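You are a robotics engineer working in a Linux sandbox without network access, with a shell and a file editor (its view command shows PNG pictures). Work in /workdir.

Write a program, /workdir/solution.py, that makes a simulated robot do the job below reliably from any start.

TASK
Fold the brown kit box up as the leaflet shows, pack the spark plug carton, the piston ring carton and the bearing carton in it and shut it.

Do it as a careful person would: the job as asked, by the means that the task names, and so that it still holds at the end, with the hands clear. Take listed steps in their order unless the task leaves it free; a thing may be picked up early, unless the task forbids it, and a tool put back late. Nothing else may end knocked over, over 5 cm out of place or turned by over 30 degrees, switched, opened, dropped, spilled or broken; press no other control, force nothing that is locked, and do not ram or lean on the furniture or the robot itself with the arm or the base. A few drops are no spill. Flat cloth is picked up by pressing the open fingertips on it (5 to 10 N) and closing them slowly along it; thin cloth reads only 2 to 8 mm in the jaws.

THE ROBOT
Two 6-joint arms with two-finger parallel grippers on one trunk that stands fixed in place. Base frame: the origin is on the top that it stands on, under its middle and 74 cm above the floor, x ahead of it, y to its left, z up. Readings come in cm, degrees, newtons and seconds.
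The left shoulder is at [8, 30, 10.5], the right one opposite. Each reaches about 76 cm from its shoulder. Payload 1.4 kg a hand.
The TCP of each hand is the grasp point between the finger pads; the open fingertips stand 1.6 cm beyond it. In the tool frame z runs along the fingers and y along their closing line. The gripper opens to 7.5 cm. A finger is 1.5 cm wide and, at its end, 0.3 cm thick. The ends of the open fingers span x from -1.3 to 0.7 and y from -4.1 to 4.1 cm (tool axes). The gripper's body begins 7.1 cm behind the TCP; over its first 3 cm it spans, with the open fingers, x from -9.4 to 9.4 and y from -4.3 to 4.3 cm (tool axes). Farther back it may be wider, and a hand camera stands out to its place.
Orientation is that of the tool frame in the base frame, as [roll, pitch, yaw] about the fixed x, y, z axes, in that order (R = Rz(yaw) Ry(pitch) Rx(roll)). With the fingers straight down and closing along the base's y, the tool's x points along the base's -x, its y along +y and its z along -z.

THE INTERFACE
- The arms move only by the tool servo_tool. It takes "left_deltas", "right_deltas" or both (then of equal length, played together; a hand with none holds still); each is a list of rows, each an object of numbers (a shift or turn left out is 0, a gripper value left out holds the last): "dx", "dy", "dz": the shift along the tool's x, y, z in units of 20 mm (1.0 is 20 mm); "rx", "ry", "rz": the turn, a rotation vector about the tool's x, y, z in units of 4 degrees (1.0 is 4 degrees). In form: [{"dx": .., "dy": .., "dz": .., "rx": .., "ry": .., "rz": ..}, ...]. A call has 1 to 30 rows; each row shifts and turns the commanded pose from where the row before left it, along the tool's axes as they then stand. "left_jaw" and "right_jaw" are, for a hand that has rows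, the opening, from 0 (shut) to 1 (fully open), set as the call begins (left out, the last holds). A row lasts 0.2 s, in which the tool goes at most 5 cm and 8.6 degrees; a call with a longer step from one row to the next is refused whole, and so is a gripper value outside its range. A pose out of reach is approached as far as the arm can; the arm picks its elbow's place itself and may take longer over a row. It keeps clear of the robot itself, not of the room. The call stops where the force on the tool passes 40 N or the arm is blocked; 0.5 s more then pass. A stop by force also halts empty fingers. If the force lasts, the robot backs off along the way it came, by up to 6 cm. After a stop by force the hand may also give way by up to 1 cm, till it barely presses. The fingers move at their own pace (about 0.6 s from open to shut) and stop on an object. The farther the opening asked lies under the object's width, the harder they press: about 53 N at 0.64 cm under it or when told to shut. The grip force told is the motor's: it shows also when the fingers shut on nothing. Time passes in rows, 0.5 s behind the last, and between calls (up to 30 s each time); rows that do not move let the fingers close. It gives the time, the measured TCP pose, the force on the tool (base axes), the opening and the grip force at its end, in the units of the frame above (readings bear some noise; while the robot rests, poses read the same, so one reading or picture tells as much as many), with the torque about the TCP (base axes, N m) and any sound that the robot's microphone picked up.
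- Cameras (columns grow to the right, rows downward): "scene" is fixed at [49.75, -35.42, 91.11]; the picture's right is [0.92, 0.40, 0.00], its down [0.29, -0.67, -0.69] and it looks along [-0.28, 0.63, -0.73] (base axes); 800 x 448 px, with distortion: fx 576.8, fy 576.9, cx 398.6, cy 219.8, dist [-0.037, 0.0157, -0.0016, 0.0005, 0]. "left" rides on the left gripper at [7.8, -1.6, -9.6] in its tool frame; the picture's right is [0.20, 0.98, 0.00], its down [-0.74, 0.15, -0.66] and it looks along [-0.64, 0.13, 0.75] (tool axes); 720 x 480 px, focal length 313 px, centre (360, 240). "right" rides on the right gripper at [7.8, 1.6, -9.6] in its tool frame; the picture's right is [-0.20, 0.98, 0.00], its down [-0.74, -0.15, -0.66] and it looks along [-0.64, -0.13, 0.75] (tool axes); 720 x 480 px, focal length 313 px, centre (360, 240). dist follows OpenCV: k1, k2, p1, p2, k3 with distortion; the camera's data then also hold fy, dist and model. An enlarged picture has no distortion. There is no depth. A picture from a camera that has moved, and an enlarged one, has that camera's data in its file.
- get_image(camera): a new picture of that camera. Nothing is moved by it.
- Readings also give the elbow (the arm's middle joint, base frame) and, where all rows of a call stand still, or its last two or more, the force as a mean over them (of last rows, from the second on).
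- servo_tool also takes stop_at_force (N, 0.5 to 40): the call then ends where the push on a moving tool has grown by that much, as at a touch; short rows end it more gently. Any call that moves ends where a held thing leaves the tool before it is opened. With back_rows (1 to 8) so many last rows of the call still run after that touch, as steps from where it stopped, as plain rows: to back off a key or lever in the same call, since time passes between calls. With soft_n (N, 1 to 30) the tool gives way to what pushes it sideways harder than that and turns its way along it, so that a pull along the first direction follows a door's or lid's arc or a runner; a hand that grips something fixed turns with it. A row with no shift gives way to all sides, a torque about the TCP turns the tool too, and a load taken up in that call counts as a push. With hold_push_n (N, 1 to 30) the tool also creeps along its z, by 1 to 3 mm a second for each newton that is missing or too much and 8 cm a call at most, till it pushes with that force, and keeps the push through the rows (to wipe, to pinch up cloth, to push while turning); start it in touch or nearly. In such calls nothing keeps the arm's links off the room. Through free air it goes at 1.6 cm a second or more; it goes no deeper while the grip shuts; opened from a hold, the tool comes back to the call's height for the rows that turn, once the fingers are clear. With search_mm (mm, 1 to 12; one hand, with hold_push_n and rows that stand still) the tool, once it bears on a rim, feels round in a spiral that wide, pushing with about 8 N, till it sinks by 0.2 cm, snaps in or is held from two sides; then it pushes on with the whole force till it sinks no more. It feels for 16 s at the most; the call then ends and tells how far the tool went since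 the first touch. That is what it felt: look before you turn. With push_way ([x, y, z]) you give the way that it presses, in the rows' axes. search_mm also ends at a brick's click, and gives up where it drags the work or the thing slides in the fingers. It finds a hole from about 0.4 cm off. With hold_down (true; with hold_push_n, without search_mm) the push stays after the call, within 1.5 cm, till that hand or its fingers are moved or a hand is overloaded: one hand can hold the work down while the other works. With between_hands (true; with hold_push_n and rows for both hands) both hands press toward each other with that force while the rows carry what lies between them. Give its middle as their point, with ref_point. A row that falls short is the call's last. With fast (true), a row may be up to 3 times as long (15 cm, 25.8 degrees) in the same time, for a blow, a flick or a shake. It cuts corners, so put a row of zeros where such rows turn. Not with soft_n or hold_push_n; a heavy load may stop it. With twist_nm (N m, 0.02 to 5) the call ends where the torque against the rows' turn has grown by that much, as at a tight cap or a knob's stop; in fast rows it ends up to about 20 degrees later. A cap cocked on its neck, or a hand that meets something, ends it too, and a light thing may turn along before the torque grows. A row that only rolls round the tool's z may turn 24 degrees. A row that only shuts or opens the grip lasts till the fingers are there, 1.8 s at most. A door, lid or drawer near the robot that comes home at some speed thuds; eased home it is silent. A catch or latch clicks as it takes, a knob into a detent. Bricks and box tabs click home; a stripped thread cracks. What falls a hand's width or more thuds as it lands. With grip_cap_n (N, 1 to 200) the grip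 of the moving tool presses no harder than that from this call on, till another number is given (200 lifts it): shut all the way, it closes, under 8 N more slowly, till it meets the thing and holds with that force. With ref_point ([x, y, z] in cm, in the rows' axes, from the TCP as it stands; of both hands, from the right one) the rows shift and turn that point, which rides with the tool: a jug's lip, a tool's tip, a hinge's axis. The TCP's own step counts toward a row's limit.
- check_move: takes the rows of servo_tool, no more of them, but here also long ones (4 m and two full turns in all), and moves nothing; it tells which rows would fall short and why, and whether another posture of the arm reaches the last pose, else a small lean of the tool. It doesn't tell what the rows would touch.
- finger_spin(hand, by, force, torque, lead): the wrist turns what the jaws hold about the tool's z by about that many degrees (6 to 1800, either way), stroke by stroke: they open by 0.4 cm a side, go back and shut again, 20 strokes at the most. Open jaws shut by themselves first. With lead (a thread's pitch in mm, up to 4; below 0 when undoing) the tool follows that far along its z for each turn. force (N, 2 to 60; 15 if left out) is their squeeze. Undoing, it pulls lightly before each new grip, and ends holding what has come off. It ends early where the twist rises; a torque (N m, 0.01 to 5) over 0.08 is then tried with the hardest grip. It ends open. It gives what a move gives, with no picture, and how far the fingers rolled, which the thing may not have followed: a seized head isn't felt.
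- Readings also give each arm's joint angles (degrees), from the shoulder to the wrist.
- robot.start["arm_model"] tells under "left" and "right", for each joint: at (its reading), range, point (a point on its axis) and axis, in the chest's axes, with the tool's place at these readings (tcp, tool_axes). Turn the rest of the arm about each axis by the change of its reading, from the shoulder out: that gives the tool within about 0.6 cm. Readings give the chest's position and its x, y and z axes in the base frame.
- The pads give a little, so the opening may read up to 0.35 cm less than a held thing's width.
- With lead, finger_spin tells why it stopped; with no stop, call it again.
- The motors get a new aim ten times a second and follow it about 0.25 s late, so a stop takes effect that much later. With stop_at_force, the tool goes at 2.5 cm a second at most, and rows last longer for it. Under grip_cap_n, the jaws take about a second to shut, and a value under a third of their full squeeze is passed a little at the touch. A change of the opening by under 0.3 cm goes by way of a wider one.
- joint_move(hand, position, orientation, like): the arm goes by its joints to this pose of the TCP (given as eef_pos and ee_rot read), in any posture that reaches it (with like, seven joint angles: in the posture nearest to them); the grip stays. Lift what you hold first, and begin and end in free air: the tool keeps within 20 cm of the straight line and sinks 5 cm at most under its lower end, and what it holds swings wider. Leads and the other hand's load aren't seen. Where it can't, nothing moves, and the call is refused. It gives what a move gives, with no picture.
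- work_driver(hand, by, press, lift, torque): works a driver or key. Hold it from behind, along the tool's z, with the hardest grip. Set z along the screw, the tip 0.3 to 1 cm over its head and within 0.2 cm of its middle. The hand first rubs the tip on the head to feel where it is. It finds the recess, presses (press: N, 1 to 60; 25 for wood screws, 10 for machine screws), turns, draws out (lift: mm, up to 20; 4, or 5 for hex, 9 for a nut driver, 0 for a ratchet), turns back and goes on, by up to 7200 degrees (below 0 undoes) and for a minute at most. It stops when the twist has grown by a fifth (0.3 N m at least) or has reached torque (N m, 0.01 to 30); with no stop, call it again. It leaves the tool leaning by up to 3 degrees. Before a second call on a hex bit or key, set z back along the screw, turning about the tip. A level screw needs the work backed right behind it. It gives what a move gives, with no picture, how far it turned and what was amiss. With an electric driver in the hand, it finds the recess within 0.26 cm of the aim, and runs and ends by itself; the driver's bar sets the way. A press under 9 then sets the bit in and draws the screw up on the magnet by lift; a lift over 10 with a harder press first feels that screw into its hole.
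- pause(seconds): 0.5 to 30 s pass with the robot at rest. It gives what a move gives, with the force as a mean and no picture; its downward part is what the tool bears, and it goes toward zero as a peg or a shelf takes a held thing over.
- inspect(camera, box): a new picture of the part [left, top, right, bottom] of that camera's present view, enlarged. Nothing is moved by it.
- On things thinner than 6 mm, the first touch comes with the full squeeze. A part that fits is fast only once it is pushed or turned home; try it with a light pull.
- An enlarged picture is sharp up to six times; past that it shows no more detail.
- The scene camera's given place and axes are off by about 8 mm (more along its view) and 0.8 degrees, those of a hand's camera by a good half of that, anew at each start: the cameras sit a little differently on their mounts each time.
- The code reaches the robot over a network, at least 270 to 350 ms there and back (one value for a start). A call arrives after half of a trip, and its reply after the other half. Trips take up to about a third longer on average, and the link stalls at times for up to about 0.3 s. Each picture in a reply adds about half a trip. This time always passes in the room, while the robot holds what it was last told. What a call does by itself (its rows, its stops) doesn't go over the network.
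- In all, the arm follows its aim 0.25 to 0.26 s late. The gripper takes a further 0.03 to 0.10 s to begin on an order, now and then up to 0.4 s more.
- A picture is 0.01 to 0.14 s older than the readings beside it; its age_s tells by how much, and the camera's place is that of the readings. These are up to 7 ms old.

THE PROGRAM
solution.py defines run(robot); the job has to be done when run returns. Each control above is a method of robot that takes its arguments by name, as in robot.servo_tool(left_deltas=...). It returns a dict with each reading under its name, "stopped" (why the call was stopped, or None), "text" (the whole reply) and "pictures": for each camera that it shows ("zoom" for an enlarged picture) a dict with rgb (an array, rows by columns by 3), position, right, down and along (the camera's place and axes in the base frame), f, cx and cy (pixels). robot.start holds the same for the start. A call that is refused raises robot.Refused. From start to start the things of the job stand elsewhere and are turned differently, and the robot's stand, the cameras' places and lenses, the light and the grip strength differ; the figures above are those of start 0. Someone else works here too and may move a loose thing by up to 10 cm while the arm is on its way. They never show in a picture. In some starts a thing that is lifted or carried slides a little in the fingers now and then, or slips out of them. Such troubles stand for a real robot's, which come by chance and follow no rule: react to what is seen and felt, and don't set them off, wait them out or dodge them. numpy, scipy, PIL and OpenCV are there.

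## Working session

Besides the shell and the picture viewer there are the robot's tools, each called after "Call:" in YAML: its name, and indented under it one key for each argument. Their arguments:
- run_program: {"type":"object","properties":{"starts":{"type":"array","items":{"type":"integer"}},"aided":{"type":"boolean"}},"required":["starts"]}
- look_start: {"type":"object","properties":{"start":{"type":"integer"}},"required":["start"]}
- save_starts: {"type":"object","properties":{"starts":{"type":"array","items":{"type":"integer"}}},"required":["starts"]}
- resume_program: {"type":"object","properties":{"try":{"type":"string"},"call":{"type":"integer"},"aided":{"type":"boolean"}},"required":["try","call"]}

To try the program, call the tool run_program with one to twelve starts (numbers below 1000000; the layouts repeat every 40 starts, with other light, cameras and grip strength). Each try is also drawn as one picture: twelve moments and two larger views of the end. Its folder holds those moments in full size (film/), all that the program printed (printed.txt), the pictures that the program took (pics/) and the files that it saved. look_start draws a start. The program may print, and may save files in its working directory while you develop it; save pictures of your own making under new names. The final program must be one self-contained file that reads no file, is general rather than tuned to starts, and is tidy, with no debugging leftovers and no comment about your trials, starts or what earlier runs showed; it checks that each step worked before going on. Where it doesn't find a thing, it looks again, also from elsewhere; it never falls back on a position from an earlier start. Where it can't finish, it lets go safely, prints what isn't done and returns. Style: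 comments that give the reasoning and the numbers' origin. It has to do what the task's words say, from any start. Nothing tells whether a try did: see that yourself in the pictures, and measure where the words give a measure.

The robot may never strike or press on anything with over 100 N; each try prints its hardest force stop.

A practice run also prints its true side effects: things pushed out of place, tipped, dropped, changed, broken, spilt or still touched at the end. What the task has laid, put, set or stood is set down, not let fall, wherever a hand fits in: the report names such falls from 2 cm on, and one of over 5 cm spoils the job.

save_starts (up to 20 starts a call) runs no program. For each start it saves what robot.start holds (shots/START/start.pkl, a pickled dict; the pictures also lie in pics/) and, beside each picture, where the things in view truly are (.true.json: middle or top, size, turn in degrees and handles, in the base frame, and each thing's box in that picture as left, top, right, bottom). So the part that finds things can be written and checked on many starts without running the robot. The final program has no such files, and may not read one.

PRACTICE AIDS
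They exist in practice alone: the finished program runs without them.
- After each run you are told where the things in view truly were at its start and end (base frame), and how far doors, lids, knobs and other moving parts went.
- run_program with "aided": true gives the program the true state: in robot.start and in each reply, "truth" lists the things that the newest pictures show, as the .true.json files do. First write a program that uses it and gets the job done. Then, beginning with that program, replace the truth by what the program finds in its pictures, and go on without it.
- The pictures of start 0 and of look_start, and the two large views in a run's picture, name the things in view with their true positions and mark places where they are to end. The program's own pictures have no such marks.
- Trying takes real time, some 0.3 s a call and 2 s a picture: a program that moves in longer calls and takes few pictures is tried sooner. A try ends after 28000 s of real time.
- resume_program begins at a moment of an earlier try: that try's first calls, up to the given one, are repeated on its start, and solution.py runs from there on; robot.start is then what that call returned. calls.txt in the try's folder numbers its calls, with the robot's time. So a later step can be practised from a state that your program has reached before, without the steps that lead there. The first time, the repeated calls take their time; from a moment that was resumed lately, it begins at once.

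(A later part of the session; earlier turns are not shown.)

```bash
cd /workdir; cat src/d_sight.py
```

```text
# ---------------------------------------------------------------- pictures

# Corners of a finger and of the gripper's body in the tool frame, to blank them out of the hand's own pictures.
FINGER = vec(*[(x, y, TIP - back) for x, thick, back in (
    (0.7, 0.4, 0), (-0.7, 0.4, 0), (0.8, 2, 5.6), (-5.9, 1, 5.6), (0.8, 2, 8.7), (-8, 2, 8.7)) for y in (0, thick)])
PALM = vec(*choices((-9.4, 1), (-4.5, 4.5), (-6.8, -11)))
LOAD = vec(*choices((-4, 4), (-0.5, 0.5), (-0.3, 2)))  # a carton in the jaws; y is in shares of their opening


def drawn(pieces, shape):
    mask = np.zeros(shape, np.uint8)
    for corners in pieces:
        cv2.fillConvexPoly(mask, cv2.convexHull((16 * corners).astype(np.int32)), 1, shift=4)
    return mask


def sampled(image, pixels):
    return cv2.remap(image, pixels.astype(np.float32), None, cv2.INTER_LINEAR)


def ramp(values, middle, width):
    return np.clip((values - middle) / width, -1, 1)


def bench_colour(rgb):
    """Nearly all that is not bench is warmer than it, so the bench lies low in the order of warmth."""
    colours = rgb[::4, ::4].reshape(-1, 3) + 3.0
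    colours = colours[(colours.max(1) < 235) & (colours.max(1) > 60)]
    colours /= colours.mean(1, keepdims=True)
    order = np.argsort(colours[:, 0] - colours[:, 2])
    return np.median(colours[order[len(order) // 7:len(order) // 3]], 0)


def camera_pose(picture):
    axes = Rotation.from_matrix(np.c_[picture["right"], picture["down"], picture["along"]]).as_matrix()
    return pose(axes, picture["position"])


class Lens:
    """A hand's camera as it is said to sit on the tool."""

    def __init__(self, picture, tool):
        self.mount = np.linalg.inv(tool) @ camera_pose(picture)
        self.focal, self.centre = picture["f"], vec(picture["cx"], picture["cy"]) - 0.5
        self.shape = picture["rgb"].shape[:2]

    def rays(self):
        """The unit rays through every fourth pixel."""
        pixels = np.moveaxis(np.indices(self.shape)[::-1, 2::4, 2::4], 0, 2)
        rays = np.insert(pixels - self.centre, 2, self.focal, 2)
        return rays / np.linalg.norm(rays, axis=2, keepdims=True)

    def pixels(self, points):
        return points[..., :2] / np.maximum(points[..., 2:], 0.5) * self.focal + self.centre

    def past_gripper(self, opening, shut=False):
        """The part of the picture that the gripper and its load leave free."""
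        finger = FINGER + opening / 2 * Y
        parts = [PALM, finger, finger * (1, -1, 1)] + [LOAD * (1, opening, 1)] * (shut and opening > 1)
        parts = [self.pixels(apply(np.linalg.inv(self.mount), part)) for part in parts]
        return cv2.erode(1 - drawn(parts, self.shape), np.ones((27, 27)))


class View:
    """One picture. Free is where the robot does not show in it."""

    def __init__(self, picture, lens, grey, arms, hand):
        self.rgb = cv2.GaussianBlur(picture["rgb"].astype(np.float32), (0, 0), 0.8)
        self.lens, self.grey, self.hand = lens, grey, hand
        self.reading = joints(camera_pose(picture) @ np.linalg.inv(lens.mount), hand)
        self.camera, self.colours = arms.pose(hand) @ lens.mount, {}
        self.free = lens.past_gripper(arms.opening(hand), arms.shut[hand])
        for arm, balls in ((hand, BALL_LINK < 4), (OTHER[hand], BALL_LINK > 0)):
            centres = apply(np.linalg.inv(self.camera), ball_centres(arms.posture(arm), arm)[0, balls])
            tangents = np.sqrt(np.maximum((centres ** 2).sum(1) - (BALL_RADIUS[balls] + 0.5) ** 2, 1))
            self.free &= cv2.resize(np.uint8((lens.rays() @ centres.T < tangents).all(2)), lens.shape[::-1])
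        self.free = cv2.erode(self.free, np.ones((9, 9)), borderValue=0)

    def pixels(self, points):
        return self.lens.pixels((points - self.camera[:3, 3]) @ self.camera[:3, :3])

    def shows(self, colour):
        """For each pixel, from -1 (not this colour) to 1; 0 where it cannot tell. With the bench taken as grey,
        card has a warmth of 0.12 or more in any light until it is overexposed."""
        if colour not in self.colours:
            balanced = (self.rgb + 3) / self.grey
            red, green, blue = np.moveaxis(balanced / balanced.sum(2, keepdims=True), 2, 0)
            glare = ramp(self.rgb[..., 0], max(np.percentile(self.rgb[..., 0], 97), 235) - 8, 6)
            signs = {"brown": np.maximum(ramp(red - blue, 0.06, 0.03), np.minimum(glare, 0.4)),
                     "yellow": ramp(np.minimum(red, 2 * green - red) - blue, 0.085, 0.04),
                     "blue": ramp(np.minimum(blue - red, 2 * (blue - green)), 0.05, 0.03),
                     "green": ramp(green - np.maximum(red, blue), 0.035, 0.02)}
            if colour == "black":  # the tray is darker than the bench round it and, unlike a shadow, less green
                plain = np.float32(self.free * (np.max(list(signs.values()), 0) < 0))
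                tone = np.log(self.rgb.sum(2) + 10) + 70 * cv2.blur(green, (7, 7))
                around = cv2.blur(tone * plain, (301, 301)) / (cv2.blur(plain, (301, 301)) + 1e-6)
                sign = np.where(plain, ramp(around - tone, 0.25, 0.2), -0.3 * signs["brown"])
            else:
                sign = signs[colour]
            if colour != "brown":  # closes up the cartons' print
                sign = cv2.morphologyEx(sign, cv2.MORPH_CLOSE, np.ones((9, 9)))
            self.colours[colour] = np.float32(sign * self.free)
        return self.colours[colour]

    def edges_of(self, box):
        """The edge samples in sight, each on the face that is turned to the camera: their panels,
        their places on the blank, their pixels and the way out of the panel in the picture."""
        to_panels = np.linalg.inv(vec(*box.panels.values()))
        eyes = to_panels[:, :3] @ self.camera[:, 3] - CARD / 2 * Z
        inner = eyes[EDGE_PANEL, 2] > 0
        points = EDGE_POINT - 0.12 * (inner & (EDGE_CREASE > 0))[:, None] * EDGE_OUTWARD
        points[:, 2] = CARD * inner
        places = box.edge_points(EDGE_PANEL, points)
        pixels = self.pixels(places)
        seen = (sampled(self.free, pixels[None])[0] > 0) & (vec(90, *box.angles.values())[EDGE_CREASE] > 45)
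        for number, (to_panel, eye, panel) in enumerate(zip(to_panels, eyes, PANELS.values())):
            local = apply(to_panel, places[seen]) - CARD / 2 * Z
            share = local[:, 2] / (local[:, 2] - eye[2])
            crossing = (local + share[:, None] * (eye - local))[:, :2]
            seen[seen] = (EDGE_PANEL[seen] == number) | (abs(share - 0.5) > 0.5) | ~within(panel[3], crossing, 0.1)
        panel, points, pixels, outward = EDGE_PANEL[seen], points[seen], pixels[seen], EDGE_OUTWARD[seen] / 100
        along, out = (self.pixels(box.edge_points(panel, points + way)) - pixels
                      for way in (outward[:, (1, 0, 2, 3)] * (-1, 1, 0, 0), outward))
        normals = along[:, ::-1] * (1, -1) / np.linalg.norm(along, axis=1)[:, None]
        return panel, points, pixels, normals * np.sign((normals * out).sum(1))[:, None]

    def nearest_edges(self, pixels, normals, reach):
        """How far along each normal the clearest edge near by lies, and how clear it is, from 0 to 1.
        Cut edges and slits are dark, so a step to the darker counts more."""
        steps = np.arange(-reach - 2, reach + 2.1, 0.5)
        profiles = sampled(self.rgb, np.clip(pixels[:, None] + normals[:, None] * steps[:, None],
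                                             0, np.flip(self.free.shape) - 1))
        slopes = (profiles[:, 4:] - profiles[:, :-4]) / (profiles[..., 0].mean(1)[:, None, None] + 50)
        strength = np.linalg.norm(slopes, axis=2) * np.where(slopes[..., 0] < 0, 1, 0.5)
        peaks = (strength * (strength == ndimage.maximum_filter1d(strength, 5)))[:, 2:-2]
        best = np.argmax(peaks ** 0.5 * np.exp(-0.7 * (steps[4:-4] / reach) ** 2), 1)
        return steps[4:-4][best], ramp(peaks[np.arange(len(best)), best], 0.06, 0.03) / 2 + 0.5

    def likeness(self, box):
        """Square centimetres of card that the box would explain, and edge samples borne out, less those that are not."""
        covered = drawn(map(self.pixels, box.pieces()), self.free.shape)
        scale = np.linalg.norm((self.camera - box.frame)[:3, 3]) / self.lens.focal
        area = cv2.mean(self.shows("brown"), covered)[0] * cv2.countNonZero(covered) * scale ** 2
        *_, pixels, normals = self.edges_of(box)
        if not len(pixels):
            return area
        offsets, clear = self.nearest_edges(pixels, normals, 3)
        return area + np.sum(clear / (1 + (offsets / 3) ** 2) - 0.4)


def locate(views, thing, spread, turns, cell):
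    """Where, within spread of its place, the thing covers most of its colour and has least of it round about,
    and how well, up to 1; then the next best places. The pictures are laid flat on the bench for that."""
    reach = int(np.linalg.norm(np.vstack(thing.pieces()) - thing.frame[:3, 3], axis=1).max() * 1.2 / cell) + 8
    count = int(spread / cell)
    steps = cell * np.arange(-count - reach, count + reach + 1)
    middle = vec(*thing.place[:2], thing.level)
    cells = middle + np.stack([*np.meshgrid(steps, steps), np.zeros((len(steps),) * 2)], 2)
    scores = np.zeros((len(turns), 2 * count + 1, 2 * count + 1), np.float32)
    for view in views:
        flat = sampled(view.shows(thing.colour), view.pixels(cells))
        # In a wide search the line of sight is not known yet; then the thing is taken as seen from above.
        eye = view.camera[:3, 3] - middle if spread < 20 else 1000 * Z
        for score, turn in zip(scores, turns):
            rays = [piece - middle - eye for piece in thing.at(thing.place + turn * Z).pieces()]
            shape = drawn([(eye + ray * eye[2] / np.maximum(-ray[:, 2:], 1))[:, :2] / cell + reach for ray in rays],
                          (2 * reach + 1,) * 2)
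            rim = cv2.dilate(shape, np.ones((5, 5))) - shape
            pattern = np.float32(shape - rim * min(1.0, 0.8 * shape.sum() / rim.sum()))
            score += cv2.matchTemplate(flat, pattern / abs(pattern).sum(), cv2.TM_CCORR)
    while True:
        turn, y, x = np.unravel_index(np.argmax(scores), scores.shape)
        yield thing.at(thing.place + ((x - count) * cell, (y - count) * cell, turns[turn])), scores.max()
        scores[abs(wrap(turns - turns[turn], thing.period)) < 50, max(y - 15, 0):y + 16, max(x - 15, 0):x + 16] = -9


def search(views, thing):
    """The likeliest places of a thing on the whole bench."""
    size = np.ptp(np.vstack(thing.pieces()), axis=0).max()
    places = locate(views, thing.at((26, 0, 0)), 66, np.arange(-180, 180, 10), 0.5 + size / 70)
    return [found for found, _ in itertools.islice(places, 60) if 3 < found.place[0] < FAR_LIMIT + 3][:10] or [thing]


def spot(views, block, spread, least=0.42):
    """The tray or a carton, if the pictures show it that well within spread of where it was.
    Pictures that agree need not each be as clear as a single one."""
    turn = min(10 * spread, 90)
    found, _ = next(locate(views, block, spread, np.arange(-turn, turn + 1, 10), 0.4))
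    found, score = next(locate(views, found, 1.5, np.arange(-12, 13, 1.5), 0.15))
    return found if score > least * np.sqrt(len(views)) else None


def best_angles(view, box, names):
    """Tries each of these creases through its range, with a little favour for the angle that was expected."""
    expected = box.angles
    for name in names + names[:-1]:
        low = -45 if "ear" in name else -3
        box = max((box.folded({name: angle}) for angle in (box.angles[name], *range(low, 112, 3))),
                  key=lambda each: view.likeness(each) - min(abs(each.angles[name] - expected[name]) / 8, 4))
    return box


# ---------------------------------------------------------------- keeping track

# What is estimated. For each arm the errors of its joints' zeros, of its root and of its camera's seat;
# the box's place and folds; and the play of the joints in the newest picture.
ARM = {"left": slice(0, 18), "right": slice(18, 36)}
PLACE, ANGLES, PLAY = slice(36, 39), slice(39, 53), slice(53, 59)
ARM_ERRORS = (1, 1, 1, 2.2, 2.2, 3) + (0.5,) * 3 + (0.6,) * 3 + (0.4,) * 3 + (0.3,) * 3
ANYWHERE = (10, 10, 30)
Fit = namedtuple("Fit", "state covariance box seen borne surprise")


def view_postures():
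    """A spread of postures for looking; the wrist's pitch is drawn in place of its joint."""
    q = np.random.default_rng(0).uniform((-45, -20, 30, -15, 40, -100), (85, 70, 135, 55, 140, 100), (30000, 6))
    q[:, 3] = 180 - q[:, 1:4].sum(1)
    q = np.vstack([some[own_room(some, "left") > 2.5] for some in np.split(q, 60)])
    return q, link_frames(q, "left")[:, 6, 2] @ vec(0, 0, TIP, 1)


class Eyes:
    """Finds things with the hands' cameras. Every picture of the box also tells of the arms' errors, which a
    Kalman filter gathers, so the hands get more exact as the work goes on."""

    def __init__(self, arms):
        self.arms = arms
        self.state, self.covariance = np.zeros(PLAY.stop), np.diag(vec(*2 * ARM_ERRORS, *23 * (1,)) ** 2)
        self.state[[10, 28]] = -0.6  # both roots are pitched alike by the arms' weight
        self.postures, self.heights = view_postures()
        pictures = arms.robot.start["pictures"]
        self.lenses = {hand: Lens(pictures[hand], arms.sent[hand]) for hand in HANDS}
        self.first_pictures = {hand: [pictures[hand]["rgb"]] for hand in HANDS}
        self.greys, self.locked = {}, {}  # the bench's colour in each camera; the angles that can no longer change

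    def aim_view(self, view, state):
        errors = state[ARM[view.hand]]
        view.camera = true_pose(view.reading + state[PLAY], errors, view.hand) @ view.lens.mount @ misplaced(errors[12:])

    def picture(self, hand):
        """A new view. The first seven of each camera, with open jaws, also give its colour cast and its seat."""
        picture = self.arms.robot.get_image(camera=hand)["pictures"][hand]
        pictures = self.first_pictures[hand]
        if len(pictures) < 7 and self.arms.opening(hand) > OPEN - 0.1:
            pictures.append(picture["rgb"])
            self.greys[hand] = np.median([bench_colour(rgb) for rgb in pictures], 0)
            if len(pictures) == 7:
                self.seat_camera(hand)
        view = View(picture, self.lenses[hand], self.greys[hand], self.arms, hand)
        self.state[PLAY] = 0
        self.aim_view(view, self.state)
        return view

    def seat_camera(self, hand):
        """Learns how the camera sits from the fingertips: their outline is what all pictures have in common."""
        slopes = [ndimage.gaussian_gradient_magnitude(np.log(rgb.mean(2) + 10), 0.8) for rgb in self.first_pictures[hand]]
        labels = ndimage.label(np.median(slopes, 0) > 0.035, np.ones((3, 3)))[0]
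        outline = np.argwhere((labels > 0) & (np.bincount(labels.ravel())[labels] > 200))[:, ::-1]
        lens = self.lenses[hand]

        def tips(state):
            return lens.pixels(apply(np.linalg.inv(lens.mount @ misplaced(state[ARM[hand]][12:])),
                                     [(0.6, y, TIP) for y in (-3.85, 3.85)]))

        found = []
        for tip in tips(self.state):
            near = outline[abs(outline - tip).max(1) < 35]
            found.append(near[near[:, 1] < near[0, 1] + 3].mean(0) if len(near) else tip + 99)
        miss = (found - tips(self.state)).ravel()
        slope = np.array([(tips(self.state + nudge) - tips(self.state)).ravel() / 0.01 for nudge in 0.01 * np.eye(PLAY.stop)]).T
        weight = np.linalg.inv(slope @ self.covariance @ slope.T + 4 * np.eye(4))
        if miss @ weight @ miss < 25:
            gain = self.covariance @ slope.T @ weight
            self.believe(self.state + gain @ miss, self.covariance - gain @ slope @ self.covariance)

    def believe(self, state, covariance):
        self.state, self.covariance = state, covariance
        self.arms.errors = {hand: state[ARM[hand]] for hand in HANDS}

    def forget(self, part, spread):
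        """Takes a part of the state as known to within spread, whatever was seen before."""
        index = np.arange(PLAY.stop)[part]
        self.covariance[index] = self.covariance[:, index] = 0
        self.covariance[index, index] = np.square(spread)

    def best_view(self, hand, points, weights, motions, used):
        """The worth and the posture of the best view of weighted points: from above, near at hand, past the other
        arm, across the ways in which they may have moved, and unlike the postures used."""
        arms, lens, other = self.arms, self.lenses[hand], OTHER[hand]
        q = self.postures[self.heights > arms.safe_height + 1][:500000 // len(points)]
        if arms.height(hand) > arms.safe_height:
            q = np.vstack([q, arms.posture(hand)])
        cameras = link_frames(q, hand)[:, 6] * (1, SIDE[hand], 1, 1) @ lens.mount
        rays = points - cameras[:, None, :, 3]
        lengths = np.linalg.norm(rays, axis=2)
        pixels = np.clip(lens.pixels(rays @ cameras[:, :, :3]), 0, np.flip(lens.shape) - 1).astype(int)
        free = cv2.erode(lens.past_gripper(arms.opening(hand)), np.ones((21, 21)), borderValue=0)
        seen = (free[pixels[..., 1], pixels[..., 0]] * np.clip(-3 * rays[..., 2] / lengths - 0.9, 0, 1)
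                * np.minimum(1, 2 - 2 * ((rays * motions).sum(2) / lengths) ** 2)
                * np.minimum(1, 32 / lengths) * weights / np.sum(weights))
        cost = abs(q - arms.posture(hand)).max(1) / 700
        if used:
            cost -= 0.4 * np.minimum(np.linalg.norm((q[:, None] - used) * (1, 1, 1, 1, 1, 0.6), axis=2).min(1) / 90, 1)
        best = np.argsort(cost - seen.sum(1))[:300]
        balls = ball_centres(arms.posture(other), other) - cameras[best, None, :, 3]
        along = np.clip(rays[best] @ balls.transpose(0, 2, 1) / lengths[best, :, None] ** 2, 0, 1)
        hidden = (np.linalg.norm(along[..., None] * rays[best, :, None] - balls[:, None], axis=3) < BALL_RADIUS + 1).any(2)
        worth = (seen[best] * ~hidden).sum(1) - cost[best] - 9 * (arms_gap({hand: q[best], other: arms.posture(other)}) < 5)
        return worth.max(), q[best[np.argmax(worth)]], hand

    def view_of(self, points, weights=None, hands=HANDS, used=None, motions=0):
        """Brings a camera to where it sees the points. A hand that is still low over the work either
        takes the picture or gets out of it."""
        arms, used = self.arms, {} if used is None else used
        weights = np.ones(len(points)) if weights is None else weights
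        low = [hand for hand in HANDS if arms.height(hand) < arms.safe_height + 0.6]

        def best(hands):
            return max((self.best_view(hand, points, weights, motions, used.get(hand)) for hand in hands),
                       key=lambda view: view[0] + 0.1 * (view[2] in low))

        _, q, hand = best(hands)
        try:
            if OTHER[hand] in low or arms.route(hand, tool_pose(q, hand))[1] < 1:
                arms.park(OTHER[hand])
                q = best([hand])[1]
            if abs(q - arms.posture(hand)).max() > 0.1:
                arms.travel(hand, tool_pose(q, hand))
        except Trouble:
            arms.back_off()
        used.setdefault(hand, []).append(q)
        return self.picture(hand)

    def survey(self):
        """Pictures of all that the arms can reach of the bench."""
        points, views = vec(*choices(range(8, 41, 5), range(-62, 64, 5), [0])), []
        weights = np.ones(len(points))
        for hand in 4 * HANDS:
            views.append(self.view_of(points, weights * (1 + (points[:, 1] * SIDE[hand] > 0)), [hand]))
            weights[sampled(views[-1].free, views[-1].pixels(points)[None])[0] > 0] /= 8
        return views

    def fit(self, view, state, box, mean, reaches, skipped=()):
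        """Draws the box's edges to those of the picture, searching less widely each round (Gauss-Newton)."""
        state, prior = state.copy(), np.linalg.inv(self.covariance)
        state[PLACE], state[ANGLES] = box.place, list(box.angles.values())
        mean = mean.copy()
        mean[ANGLES] = state[ANGLES]
        varied = np.r_[ARM[view.hand], PLACE.start:PLAY.stop]

        def box_for(state):
            self.aim_view(view, state)
            return Box(state[PLACE], dict(zip(FOLDS, state[ANGLES])))

        for reach in reaches:
            panel, points, pixels, normals = view.edges_of(box_for(state))
            if len(panel) < 40:
                return None
            offsets, clear = view.nearest_edges(pixels, normals, reach)
            slopes = np.zeros((len(panel), len(state)))
            for index in varied:
                nudged = box_for(state + 0.01 * (np.arange(len(state)) == index))
                slopes[:, index] = ((view.pixels(nudged.edge_points(panel, points)) - pixels) * normals).sum(1) / 0.01
            # Neighbouring samples err alike, so each counts as if it were 2.5 pixels off.
            weights = clear / (1 + (3 * offsets / reach) ** 2) / max(2.5, reach / 2) ** 2
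            weights[swung_by(skipped)[panel]] = 0
            covariance = np.linalg.inv(prior + slopes.T * weights @ slopes)
            state += covariance @ (slopes.T @ (weights * offsets) + prior @ (mean - state))
        seen, borne = (np.bincount(panel, each, len(PANELS)) for each in (None, clear * (abs(offsets) < 2.1)))
        miss = (state - mean) * (np.arange(len(state)) < PLACE.stop)
        return Fit(state, covariance, box_for(state), seen, borne, miss @ prior @ miss)

    def fit_guess(self, view, guess, names, spread):
        """Fits first what is known of the box, then the named creases."""
        self.forget(ANGLES, [0.3 if name in self.locked else 10 if name in names else 0.3 + min(abs(angle) / 15, 2)
                             for name, angle in guess.angles.items()])
        self.aim_view(view, self.state)
        mean = self.state.copy()
        mean[PLACE] = guess.place
        box = next(locate([view], guess, spread, np.arange(-36, 37, 3), 0.5))[0] if spread else guess
        fit = self.fit(view, mean, box, mean, (20, 14, 9, 6, 4), names)
        return fit and self.fit(view, fit.state, best_angles(view, fit.box, names), mean, (6, 4, 3, 3))

    def match(self, view, guesses, names, spreads=(0, 12)):
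        """The best fit that starts from one of the guesses, or from the card near it, if the picture bears it out.
        Names are the creases that may have changed a lot."""
        self.forget(PLAY, 0.25)
        fits, sure = [], False
        for spread in spreads:
            for rank, guess in enumerate(guesses):
                fit = self.fit_guess(view, guess.folded(self.locked), names, spread)
                # Edges of card against card show less well than those against the bench.
                least = 0.62 if max(guess.angles.values()) > 45 else 0.78
                if fit and fit.borne.sum() > least * fit.seen.sum() and fit.surprise < 40:
                    fits.append((view.likeness(fit.box) - 4 * bool(rank), fit))
                    sure |= fit.borne.sum() > (least + 0.13) * fit.seen.sum() and not doubtful(fit, names)
            if sure:
                break
        return max(fits, key=first)[1] if fits else None

    def search_box(self, box, views):
        """Wood can pass for card, and the blank for itself turned round, so the edges decide."""
        self.forget(PLACE, ANYWHERE)
        fits = [self.match(view, [guess], [], [0]) for guess in search(views, box) for view in views]
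        fits = [(fit.borne.sum() - 0.7 * fit.seen.sum(), fit.box) for fit in fits if fit]
        return max(fits, key=first)[1] if fits else search(views, box)[0]

    def find_box(self, guesses, names=(), count=1):
        """Looks, from count sides or more, till the box's place and the named creases are sure."""
        used, names, good = {}, list(names), 0
        self.forget(PLACE, ANYWHERE)
        for attempt in range(count + 6):
            if attempt == 4 and not good:
                guesses = [self.search_box(guesses[0], self.survey()), *guesses]
                names = names or [name for name in FOLDS if guesses[0].angles[name] > 8]
            box, panel = guesses[0], EDGE_PANEL[EDGE_CREASE == 0][::5]
            wanted = swung_by(names)[panel]
            view = self.view_of(box.edge_points()[EDGE_CREASE == 0][::5], wanted + 0.7 * wanted.mean() + 0.01,
                                [HANDS[attempt % 2]] if count > 1 else HANDS, used,
                                vec(*(box.panels[name][:3, 2] * (name in names) for name in PANELS))[panel])
            if fit := self.match(view, guesses, names):
                self.believe(fit.state, fit.covariance)
                names, good = doubtful(fit, names), good + 1
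                guesses = [fit.box.folded({name: guess.angles[name] for name in names}) for guess in guesses[:1 + bool(names)]]
                if good >= count + 2 * bool(names):
                    return fit.box
        if good:
            return guesses[0]
        raise Trouble("the box is not to be seen")

    def glance(self, hand, *guesses, names=()):
        """The box as this hand sees it from where it is, or None if it is like none of the guesses."""
        self.forget(PLACE, (0.7, 0.7, 2))
        view = self.picture(hand)
        if len(view.edges_of(guesses[0])[0]) < 60:
            return guesses[0]
        fit = self.match(view, guesses, list(names), [0])
        return fit and fit.box

    def likely_places(self, block):
        yield block
        yield from search(self.survey(), block)[:3]

    def find_block(self, block):
        """Looks where the tray or a carton was last, from up to three sides, then all over the bench."""
        for guess in self.likely_places(block):
            around, used, views = Block(block.colour, block.size + (7, 7, 0), guess.place), {}, []
            for attempt in range(3):
                views.append(self.view_of(around.pieces(4)[0], used=used))
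                if found := spot(views, guess, 14):
                    return found
        raise Trouble(f"the {block.colour} {'carton' if block.foot else 'tray'} is not to be seen")

    def find_all(self):
        """The blank, the tray and the cartons. The blank comes first, since it shows how to read the other pictures.
        The blue carton looks least like anything else in the room; it leads to the tray, and that to the other cartons."""
        views = self.survey()
        box = self.find_box([self.search_box(Box((0, 0, 0)), views)], count=6)
        for view in views:
            self.aim_view(view, self.state)

        def find_near(block, other):
            return self.find_block(next(locate(views, block.at(other.place), 13, np.arange(-90, 90, 10), 0.5))[0])

        tray = find_near(TRAY, self.find_block(search(views, CARTONS["piston ring carton"])[0]))
        views.append(self.view_of(tray.pieces(4)[0]))
        return box, tray, {name: find_near(carton, tray) for name, carton in CARTONS.items()}


def doubtful(fit, names):
    """The creases whose angle the picture does not settle."""
    spreads = np.sqrt(np.diag(fit.covariance)[ANGLES])
    return [name for name, spread, seen, borne in zip(FOLDS, spreads, fit.seen[1:], fit.borne[1:])
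            if name in names and (spread > 3 or borne < max(8, 0.55 * seen))]
```

Call:
run_program:
  starts: [104,108,111,115,118,122,124,126,129,131,134,139]
  aided: false

```text
start 104: the program ran to its end; ended at 1803 s after 737 calls; force stops 0; side effects: none; picture: runs/061_start104/film.png
truly, at the start (base frame, cm): brown kit box middle [16.4, 4.1, 0.2], turned -114.0 degrees; spark plug carton middle [19.5, -23.1, 1.5], turned 80.0 degrees; brown kit box inside top [16.5, 4.1, 0.3], turned -114.0 degrees; piston ring carton middle [27.2, -24.5, 1.3], turned 80.0 degrees; bearing carton middle [35.5, -25.9, 1.4], turned 80.0 degrees; spares tray middle [27.6, -24.5, 0.5], turned 80.0 degrees; blue work shorts middle [56.6, -30.1, 3.4], its own corners (two of the hem, then the upper outer ends) [[61.2, -31.1, 0.1], [60.3, -18.2, 0.1], [49.9, -18.3, 0.5], [47.3, -33.1, 0.2]], the middle of its top edge [54.6, -22.5, 0.1], 18% lying open; brown kit box right lid wing middle [29.4, -13.3, 0.2], turned to 0.0 degrees (shut 90.0, open 0.0); brown kit box left back ear middle [29.8, 11.1, 0.2], turned to 0.0 degrees (shut 90.0, open 0.0); box folding leaflet middle [58.2, 11.7, 13.3], turned -97.0 degrees; brown kit box left lid wing middle [38.0, 6.3, 0.2], turned to 0.0 degrees (shut 90.0, open 0.0); brown kit box lid flap middle [41.3, -6.8, 0.2], turned to 0.0 degrees (shut 90.0, open 0.0); brown kit box left side middle [21.1, 14.9, 0.2], turned to -0.0 degrees (shut 90.0, open 0.0); red work t-shirt middle [56.8, 49.7, 4.4], its own corners (two of the hem, then the upper outer ends) [[66.2, 50.5, 0.4], [55.8, 47.8, 0.2], [64.9, 62.6, 1.2], [63.7, 43.8, 0.1]], the middle of its top edge [45.8, 52.9, 0.4], 12% lying open; brown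 kit box lid middle [33.4, -3.4, 0.2], turned to -0.0 degrees (shut 90.0, open 0.0); brown kit box right back ear middle [20.3, -10.5, 0.2], turned to 0.0 degrees (shut 90.0, open 0.0)
truly, at the end (base frame, cm): brown kit box inside top [28.7, -5.2, 0.3], turned -15.0 degrees; spares tray middle [27.5, -24.6, 0.5], turned 80.0 degrees; blue work shorts middle [56.6, -30.1, 3.4], its own corners (two of the hem, then the upper outer ends) [[61.2, -31.1, 0.1], [60.3, -18.2, 0.1], [49.9, -18.3, 0.5], [47.3, -33.1, 0.2]], the middle of its top edge [54.6, -22.5, 0.1], 18% lying open; brown kit box wall top middle [27.0, -11.7, 5.5], turned to 85.8 degrees (shut 90.0, open 0.0); brown kit box front wall middle [26.9, -12.1, 2.8], turned to 89.5 degrees (shut 90.0, open 0.0); brown kit box inner wall middle [27.1, -11.4, 2.9], turned to 93.5 degrees (shut 90.0, open 0.0); red work t-shirt middle [56.8, 49.7, 4.4], its own corners (two of the hem, then the upper outer ends) [[66.2, 50.5, 0.4], [55.8, 47.8, 0.2], [64.9, 62.6, 1.2], [63.7, 43.8, 0.1]], the middle of its top edge [45.8, 52.9, 0.4], 12% lying open; brown kit box right side middle [37.5, -7.7, 2.8], turned to 89.8 degrees (shut 90.0, open 0.0); brown kit box right lid wing middle [37.1, -7.1, 3.2], turned to 92.4 degrees (shut 90.0, open 0.0); brown kit box lid middle [28.8, -4.7, 5.2], turned to 94.5 degrees (shut 90.0, open 0.0); box folding leaflet middle [58.3, 11.7, 13.3], turned -97.0 degrees; brown kit box back wall middle [30.4, 1.4, 2.8], turned to 87.8 degrees (shut 90.0, open 0.0); brown kit box left side middle [19.9, -3.1, 2.8], turned to 91.3 degrees (shut 90.0, open 0.0)
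truly, parts that move: brown kit box right lid wing turns from 90 (shut) to 0 (open) degrees: 0 at the start, 0 to 158.2 on the way, 92.4 at the end; brown kit box left back ear turns from 90 (shut) to 0 (open) degrees: 0 at the start, -46.1 to 160.7 on the way, 90 at the end; brown kit box left lid wing turns from 90 (shut) to 0 (open) degrees: 0 at the start, 0 to 156.1 on the way, 91.5 at the end; brown kit box lid flap turns from 90 (shut) to 0 (open) degrees: 0 at the start, 0 to 112.9 on the way, 85.2 at the end; brown kit box left side turns from 90 (shut) to 0 (open) degrees: -0 at the start, -0 to 152.9 on the way, 91.3 at the end; brown kit box lid turns from 90 (shut) to 0 (open) degrees: -0 at the start, -1.9 to 94.5 on the way, 94.5 at the end; brown kit box right back ear turns from 90 (shut) to 0 (open) degrees: 0 at the start, -43.9 to 167.3 on the way, 89.9 at the end; brown kit box left front ear turns from 90 (shut) to 0 (open) degrees: -0 at the start, -45.8 to 159.5 on the way, 89.6 at the end

start 108: the program ran to its end; ended at 2030 s after 793 calls; force stops 2, the hardest at 40 N; side effects: none; picture: runs/061_start108/film.png
truly, at the start (base frame, cm): brown kit box middle [21.7, -38.6, 0.2], turned -175.0 degrees; spark plug carton middle [21.4, -0.6, 1.5], turned -159.0 degrees; brown kit box inside top [21.7, -38.8, 0.3], turned -175.0 degrees; piston ring carton middle [18.6, 6.6, 1.3], turned -159.0 degrees; bearing carton middle [15.5, 14.5, 1.4], turned -159.0 degrees; brown kit box left front ear middle [32.6, -28.1, 0.2], turned to -0.0 degrees (shut 90.0, open 0.0); brown kit box left side middle [33.4, -37.6, 0.2], turned to -0.0 degrees (shut 90.0, open 0.0); brown kit box left back ear middle [34.3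, -47.1, 0.2], turned to 0.0 degrees (shut 90.0, open 0.0); brown kit box front wall middle [20.8, -29.1, 0.2], turned to -0.0 degrees (shut 90.0, open 0.0); brown kit box wall top middle [20.6, -26.1, 0.2], turned to -0.0 degrees (shut 90.0, open 0.0); brown kit box inner wall middle [20.3, -23.2, 0.2], turned to 0.0 degrees (shut 90.0, open 0.0); brown kit box back wall middle [22.5, -48.2, 0.2], turned to -0.0 degrees (shut 90.0, open 0.0); brown kit box left lid wing middle [34.0, -56.6, 0.2], turned to 0.0 degrees (shut 90.0, open 0.0); brown kit box right front ear middle [9.1, -30.2, 0.2], turned to -0.0 degrees (shut 90.0, open 0.0); spares tray middle [18.4, 7.0, 0.5], turned -159.0 degrees; brown kit box right side middle [9.9, -39.7, 0.2], turned to -0.0 degrees (shut 90.0, open 0.0)
truly, at the end (base frame, cm): brown kit box middle [34.9, -17.5, 0.2], turned -172.0 degrees; brown kit box back wall middle [35.9, -24.5, 2.8], turned to 87.7 degrees (shut 90.0, open 0.0); brown kit box lid middle [35.0, -18.2, 5.2], turned to 94.1 degrees (shut 90.0, open 0.0); brown kit box right lid wing middle [26.4, -19.1, 3.2], turned to 91.7 degrees (shut 90.0, open 0.0); brown kit box right side middle [25.9, -18.7, 2.8], turned to 91.4 degrees (shut 90.0, open 0.0); brown kit box left lid wing middle [43.5, -16.8, 3.3], turned to 93.0 degrees (shut 90.0, open 0.0); brown kit box left side middle [43.9, -16.3, 2.8], turned to 91.2 degrees (shut 90.0, open 0.0); brown kit box wall top middle [34.1, -11.0, 5.4], turned to 91.7 degrees (shut 90.0, open 0.0); brown kit box lid flap middle [34.2, -11.8, 2.8], turned to 85.6 degrees (shut 90.0, open 0.0); brown kit box inner wall middle [34.1, -11.4, 2.8], turned to 87.5 degrees (shut 90.0, open 0.0); brown kit box front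 wall middle [34.0, -10.7, 2.8], turned to 89.5 degrees (shut 90.0, open 0.0); spares tray middle [18.9, 7.2, 0.5], turned -159.0 degrees
truly, parts that move: brown kit box left front ear turns from 90 (shut) to 0 (open) degrees: -0 at the start, -46.2 to 167.6 on the way, 89.6 at the end; brown kit box left side turns from 90 (shut) to 0 (open) degrees: -0 at the start, -0 to 153 on the way, 91.2 at the end; brown kit box left back ear turns from 90 (shut) to 0 (open) degrees: 0 at the start, -46.6 to 164.4 on the way, 90 at the end; brown kit box front wall turns from 90 (shut) to 0 (open) degrees: -0 at the start, -0.2 to 90.7 on the way, 89.5 at the end; brown kit box wall top turns from 90 (shut) to 0 (open) degrees: -0 at the start, -0 to 107.3 on the way, 91.7 at the end; brown kit box inner wall turns from 90 (shut) to 0 (open) degrees: 0 at the start, 0 to 111.4 on the way, 87.5 at the end; brown kit box back wall turns from 90 (shut) to 0 (open) degrees: -0 at the start, -0.9 to 90.6 on the way, 87.7 at the end; brown kit box left lid wing turns from 90 (shut) to 0 (open) degrees: 0 at the start, 0 to 158.3 on the way, 93 at the end
Backing off: stopped in row 9 (right hand): the force on the tool passed its limit at 40 N (the readings are from after the stop); the commanded pose is now the measured one
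Backing off: stopped in row 13 (left hand): the force on the tool passed its limit at 40 N (the readings are from after the stop); the commanded pose is now the measured one

start 111: the program ran to its end; ended at 1957 s after 775 calls; force stops 2, the hardest at 40 N; side effects: none; picture: runs/061_start111/film.png
truly, at the start (base frame, cm): brown kit box middle [22.4, -48.8, 0.2], turned 144.0 degrees; spark plug carton middle [16.1, 5.1, 1.5], turned 16.0 degrees; brown kit box inside top [22.3, -48.9, 0.3], turned 144.0 degrees; piston ring carton middle [18.3, -2.4, 1.3], turned 16.0 degrees; bearing carton middle [20.6, -10.5, 1.4], turned 16.0 degrees; brown kit box inner wall middle [31.5, -36.2, 0.2], turned to 0.0 degrees (shut 90.0, open 0.0); brown kit box wall top middle [29.8, -38.6, 0.2], turned to -0.0 degrees (shut 90.0, open 0.0); brown kit box front wall middle [28.1, -41.0, 0.2], turned to -0.0 degrees (shut 90.0, open 0.0); brown kit box left front ear middle [37.6, -48.0, 0.2], turned to -0.0 degrees (shut 90.0, open 0.0); brown kit box right front ear middle [18.5, -34.2, 0.2], turned to -0.0 degrees (shut 90.0, open 0.0); brown kit box left side middle [32.0, -55.7, 0.2], turned to -0.0 degrees (shut 90.0, open 0.0); brown kit box right side middle [12.9, -41.9, 0.2], turned to -0.0 degrees (shut 90.0, open 0.0); spares tray middle [18.4, -2.8, 0.5], turned 16.0 degrees; brown kit box back wall middle [16.8, -56.6, 0.2], turned to -0.0 degrees (shut 90.0, open 0.0); brown kit box left back ear middle [26.4, -63.4, 0.2], turned to 0.0 degrees (shut 90.0, open 0.0); brown kit box right back ear middle [7.3, -49.6, 0.2], turned to 0.0 degrees (shut 90.0, open 0.0)
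truly, at the end (base frame, cm): brown kit box middle [33.9, -23.9, 0.2], turned -146.0 degrees; brown kit box inside top [34.0, -24.0, 0.3], turned -146.0 degrees; brown kit box lid middle [34.3, -24.5, 5.1], turned to 95.0 degrees (shut 90.0, open 0.0); brown kit box back wall middle [37.8, -29.7, 2.8], turned to 87.8 degrees (shut 90.0, open 0.0); brown kit box right lid wing middle [27.0, -29.1, 3.1], turned to 91.9 degrees (shut 90.0, open 0.0); brown kit box right side middle [26.3, -28.9, 2.8], turned to 91.3 degrees (shut 90.0, open 0.0); brown kit box wall top middle [30.2, -18.4, 5.4], turned to 94.0 degrees (shut 90.0, open 0.0); brown kit box inner wall middle [30.5, -18.7, 2.8], turned to 85.2 degrees (shut 90.0, open 0.0); brown kit box front wall middle [30.1, -18.1, 2.8], turned to 89.5 degrees (shut 90.0, open 0.0); brown kit box left lid wing middle [41.3, -19.6, 3.1], turned to 93.0 degrees (shut 90.0, open 0.0); brown kit box left side middle [41.5, -18.8, 2.8], turned to 89.8 degrees (shut 90.0, open 0.0); spares tray middle [18.6, -2.6, 0.5], turned 16.0 degrees
truly, parts that move: brown kit box inner wall turns from 90 (shut) to 0 (open) degrees: 0 at the start, 0 to 109.7 on the way, 85.2 at the end; brown kit box wall top turns from 90 (shut) to 0 (open) degrees: -0 at the start, -1.4 to 108.1 on the way, 94 at the end; brown kit box front wall turns from 90 (shut) to 0 (open) degrees: -0 at the start, -0.2 to 90.6 on the way, 89.5 at the end; brown kit box left front ear turns from 90 (shut) to 0 (open) degrees: -0 at the start, -44 to 162.2 on the way, 89.6 at the end; brown kit box right front ear turns from 90 (shut) to 0 (open) degrees: -0 at the start, -50.9 to 159.7 on the way, 89.6 at the end; brown kit box left side turns from 90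 (shut) to 0 (open) degrees: -0 at the start, -0 to 152.4 on the way, 89.8 at the end; brown kit box right side turns from 90 (shut) to 0 (open) degrees: -0 at the start, -0 to 154.3 on the way, 91.3 at the end; brown kit box back wall turns from 90 (shut) to 0 (open) degrees: -0 at the start, -0.9 to 90.5 on the way, 87.8 at the end
Backing off: stopped in row 3 (left hand): the force on the tool passed its limit at 40 N (the readings are from after the stop); the commanded pose is now the measured one
Backing off: stopped in row 3 (left hand): the force on the tool passed its limit at 40 N (the readings are from after the stop); the commanded pose is now the measured one

start 115: the program ran to its end; ended at 1959 s after 784 calls; force stops 0; side effects: none; picture: runs/061_start115/film.png
truly, at the start (base frame, cm): brown kit box middle [16.2, 47.4, 0.2], turned 176.0 degrees; spark plug carton middle [24.4, 12.8, 1.5], turned 20.0 degrees; brown kit box inside top [16.1, 47.2, 0.3], turned 176.0 degrees; piston ring carton middle [27.2, 5.5, 1.3], turned 20.0 degrees; bearing carton middle [30.1, -2.4, 1.4], turned 20.0 degrees; brown kit box left lid wing middle [25.4, 27.7, 0.2], turned to 0.0 degrees (shut 90.0, open 0.0); brown kit box left back ear middle [27.2, 37.0, 0.2], turned to 0.0 degrees (shut 90.0, open 0.0); brown kit box left side middle [27.9, 46.4, 0.2], turned to -0.0 degrees (shut 90.0, open 0.0); box folding leaflet middle [59.0, 46.6, 13.3], turned -96.0 degrees; brown kit box lid middle [14.7, 28.8, 0.2], turned to 0.0 degrees (shut 90.0, open 0.0); brown kit box back wall middle [15.4, 37.8, 0.2], turned to -0.0 degrees (shut 90.0, open 0.0); brown kit box lid flap middle [14.1, 20.2, 0.2], turned to 0.0 degrees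 (shut 90.0, open 0.0); spares tray middle [27.3, 5.1, 0.5], turned 20.0 degrees; brown kit box left front ear middle [28.7, 55.9, 0.2], turned to -0.0 degrees (shut 90.0, open 0.0); blue work shorts middle [56.6, -0.1, 3.4], its own corners (two of the hem, then the upper outer ends) [[61.2, -1.1, 0.1], [60.3, 11.8, 0.1], [49.9, 11.7, 0.5], [47.3, -3.1, 0.2]], the middle of its top edge [54.6, 7.5, 0.1], 18% lying open; brown kit box right lid wing middle [4.1, 29.3, 0.2], turned to 0.0 degrees (shut 90.0, open 0.0)
truly, at the end (base frame, cm): brown kit box left lid wing middle [34.6, 37.1, 3.3], turned to 91.6 degrees (shut 90.0, open 0.0); brown kit box lid middle [38.9, 29.6, 5.2], turned to 94.1 degrees (shut 90.0, open 0.0); brown kit box left side middle [34.0, 37.3, 2.8], turned to 91.4 degrees (shut 90.0, open 0.0); brown kit box wall top middle [32.5, 26.2, 5.5], turned to 89.0 degrees (shut 90.0, open 0.0); brown kit box lid flap middle [33.2, 26.6, 2.8], turned to 85.7 degrees (shut 90.0, open 0.0); brown kit box inner wall middle [32.8, 26.4, 2.9], turned to 90.2 degrees (shut 90.0, open 0.0); brown kit box front wall middle [32.2, 26.0, 2.8], turned to 89.5 degrees (shut 90.0, open 0.0); brown kit box back wall middle [44.5, 32.6, 2.8], turned to 87.7 degrees (shut 90.0, open 0.0); brown kit box right side middle [42.6, 21.2, 2.8], turned to 89.6 degrees (shut 90.0, open 0.0); box folding leaflet middle [59.3, 46.7, 13.3], turned -96.0 degrees; spares tray middle [27.3, 5.4, 0.5], turned 20.0 degrees; blue work shorts middle [56.6, -0.1, 3.4], its own corners (two of the hem, then the upper outer ends) [[61.2, -1.1, 0.1], [60.3, 11.8, 0.1], [49.9, 11.7, 0.5], [47.3, -3.1, 0.2]], the middle of its top edge [54.6, 7.5, 0.1], 18% lying open
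truly, parts that move: brown kit box left lid wing turns from 90 (shut) to 0 (open) degrees: 0 at the start, 0 to 156.1 on the way, 91.6 at the end; brown kit box left back ear turns from 90 (shut) to 0 (open) degrees: 0 at the start, -40.9 to 156.3 on the way, 89.5 at the end; brown kit box left side turns from 90 (shut) to 0 (open) degrees: -0 at the start, -0.1 to 151.5 on the way, 91.4 at the end; brown kit box lid turns from 90 (shut) to 0 (open) degrees: 0 at the start, -1.6 to 94.2 on the way, 94.1 at the end; brown kit box back wall turns from 90 (shut) to 0 (open) degrees: -0 at the start, -1.1 to 90.5 on the way, 87.7 at the end; brown kit box lid flap turns from 90 (shut) to 0 (open) degrees: 0 at the start, 0 to 118.1 on the way, 85.7 at the end; brown kit box left front ear turns from 90 (shut) to 0 (open) degrees: -0 at the start, -40.5 to 158.3 on the way, 89.6 at the end; brown kit box right lid wing turns from 90 (shut) to 0 (open) degrees: 0 at the start, 0 to 158.3 on the way, 92.5 at the end

start 118: the program ran to its end; ended at 1853 s after 733 calls; force stops 0; side effects: none; picture: runs/061_start118/film.png
truly, at the start (base frame, cm): brown kit box middle [17.8, -5.7, 0.2], turned 104.0 degrees; spark plug carton middle [23.9, 17.3, 1.5], turned 167.0 degrees; brown kit box inside top [17.7, -5.7, 0.3], turned 104.0 degrees; piston ring carton middle [25.7, 24.9, 1.3], turned 167.0 degrees; bearing carton middle [27.6, 33.1, 1.4], turned 167.0 degrees; spares tray middle [25.8, 25.3, 0.5], turned 167.0 degrees; brown kit box left front ear middle [29.9, -14.8, 0.2], turned to -0.0 degrees (shut 90.0, open 0.0); brown kit box left side middle [20.6, -17.1, 0.2], turned to -0.0 degrees (shut 90.0, open 0.0); brown kit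 box inner wall middle [32.9, -2.0, 0.2], turned to -0.0 degrees (shut 90.0, open 0.0); brown kit box wall top middle [30.0, -2.7, 0.2], turned to -0.0 degrees (shut 90.0, open 0.0); brown kit box front wall middle [27.1, -3.4, 0.2], turned to -0.0 degrees (shut 90.0, open 0.0); brown kit box left back ear middle [11.4, -19.4, 0.2], turned to 0.0 degrees (shut 90.0, open 0.0); brown kit box back wall middle [8.5, -7.9, 0.2], turned to -0.0 degrees (shut 90.0, open 0.0); brown kit box left lid wing middle [2.0, -20.6, 0.2], turned to 0.0 degrees (shut 90.0, open 0.0)
truly, at the end (base frame, cm): spares tray middle [25.9, 25.2, 0.5], turned 165.0 degrees; brown kit box back wall middle [30.2, -9.1, 2.8], turned to 87.8 degrees (shut 90.0, open 0.0); brown kit box wall top middle [26.4, 4.0, 5.5], turned to 87.3 degrees (shut 90.0, open 0.0); brown kit box front wall middle [26.3, 4.3, 2.8], turned to 89.5 degrees (shut 90.0, open 0.0); brown kit box lid middle [28.4, -3.0, 5.2], turned to 94.6 degrees (shut 90.0, open 0.0); brown kit box inner wall middle [26.5, 3.6, 2.9], turned to 91.9 degrees (shut 90.0, open 0.0); brown kit box lid flap middle [26.6, 3.2, 2.7], turned to 85.2 degrees (shut 90.0, open 0.0); brown kit box right side middle [19.5, -4.9, 2.8], turned to 91.4 degrees (shut 90.0, open 0.0); brown kit box left side middle [37.0, 0.2, 2.8], turned to 89.8 degrees (shut 90.0, open 0.0); brown kit box left lid wing middle [36.6, -0.4, 3.2], turned to 92.7 degrees (shut 90.0, open 0.0)
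truly, parts that move: brown kit box left front ear turns from 90 (shut) to 0 (open) degrees: -0 at the start, -43.6 to 160 on the way, 89.6 at the end; brown kit box left side turns from 90 (shut) to 0 (open) degrees: -0 at the start, -0 to 152.3 on the way, 89.8 at the end; brown kit box inner wall turns from 90 (shut) to 0 (open) degrees: -0 at the start, -0.3 to 110.6 on the way, 91.9 at the end; brown kit box wall top turns from 90 (shut) to 0 (open) degrees: -0 at the start, -0.1 to 97.6 on the way, 87.3 at the end; brown kit box front wall turns from 90 (shut) to 0 (open) degrees: -0 at the start, -0.2 to 90.6 on the way, 89.5 at the end; brown kit box left back ear turns from 90 (shut) to 0 (open) degrees: 0 at the start, -43.9 to 162.4 on the way, 90 at the end; brown kit box back wall turns from 90 (shut) to 0 (open) degrees: -0 at the start, -1.2 to 90.5 on the way, 87.8 at the end; brown kit box left lid wing turns from 90 (shut) to 0 (open) degrees: 0 at the start, 0 to 158.3 on the way, 92.7 at the end

start 122: the program ran to its end; ended at 1808 s after 745 calls; force stops 0; side effects: none; picture: runs/061_start122/film.png
truly, at the start (base frame, cm): brown kit box middle [20.4, -7.3, 0.2], turned 59.0 degrees; spark plug carton middle [26.6, 15.8, 1.5], turned 155.0 degrees; brown kit box inside top [20.3, -7.3, 0.3], turned 59.0 degrees; piston ring carton middle [29.9, 22.9, 1.3], turned 155.0 degrees; bearing carton middle [33.5, 30.5, 1.4], turned 155.0 degrees; spares tray middle [30.1, 23.2, 0.5], turned 155.0 degrees; brown kit box inner wall middle [33.7, -15.3, 0.2], turned to -0.0 degrees (shut 90.0, open 0.0); brown kit box wall top middle [31.2, -13.8, 0.2], turned to -0.0 degrees (shut 90.0, open 0.0); brown kit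 box left front ear middle [22.5, -22.4, 0.2], turned to -0.0 degrees (shut 90.0, open 0.0); brown kit box front wall middle [28.6, -12.3, 0.2], turned to -0.0 degrees (shut 90.0, open 0.0); brown kit box left side middle [14.3, -17.5, 0.2], turned to -0.0 degrees (shut 90.0, open 0.0); brown kit box right front ear middle [34.6, -2.1, 0.2], turned to -0.0 degrees (shut 90.0, open 0.0); brown kit box right side middle [26.5, 2.8, 0.2], turned to -0.0 degrees (shut 90.0, open 0.0); brown kit box right back ear middle [18.3, 7.7, 0.2], turned to 0.0 degrees (shut 90.0, open 0.0); brown kit box right lid wing middle [9.6, 11.5, 0.2], turned to 0.0 degrees (shut 90.0, open 0.0); brown kit box left back ear middle [6.2, -12.6, 0.2], turned to 0.0 degrees (shut 90.0, open 0.0)
truly, at the end (base frame, cm): brown kit box middle [30.5, -4.9, 0.2], turned -167.0 degrees; spares tray middle [30.6, 23.1, 0.5], turned 154.0 degrees; brown kit box back wall middle [32.1, -11.7, 2.8], turned to 87.8 degrees (shut 90.0, open 0.0); brown kit box lid middle [30.7, -5.5, 5.1], turned to 95.0 degrees (shut 90.0, open 0.0); brown kit box right side middle [21.7, -6.9, 2.8], turned to 91.3 degrees (shut 90.0, open 0.0); brown kit box wall top middle [29.0, 1.6, 5.5], turned to 90.6 degrees (shut 90.0, open 0.0); brown kit box left side middle [39.4, -2.8, 2.8], turned to 91.4 degrees (shut 90.0, open 0.0); brown kit box front wall middle [29.0, 1.9, 2.8], turned to 89.5 degrees (shut 90.0, open 0.0); brown kit box inner wall middle [29.1, 1.2, 2.8], turned to 88.6 degrees (shut 90.0, open 0.0); brown kit box lid flap middle [29.2, 0.8, 2.6], turned to 84.7 degrees (shut 90.0, open 0.0)
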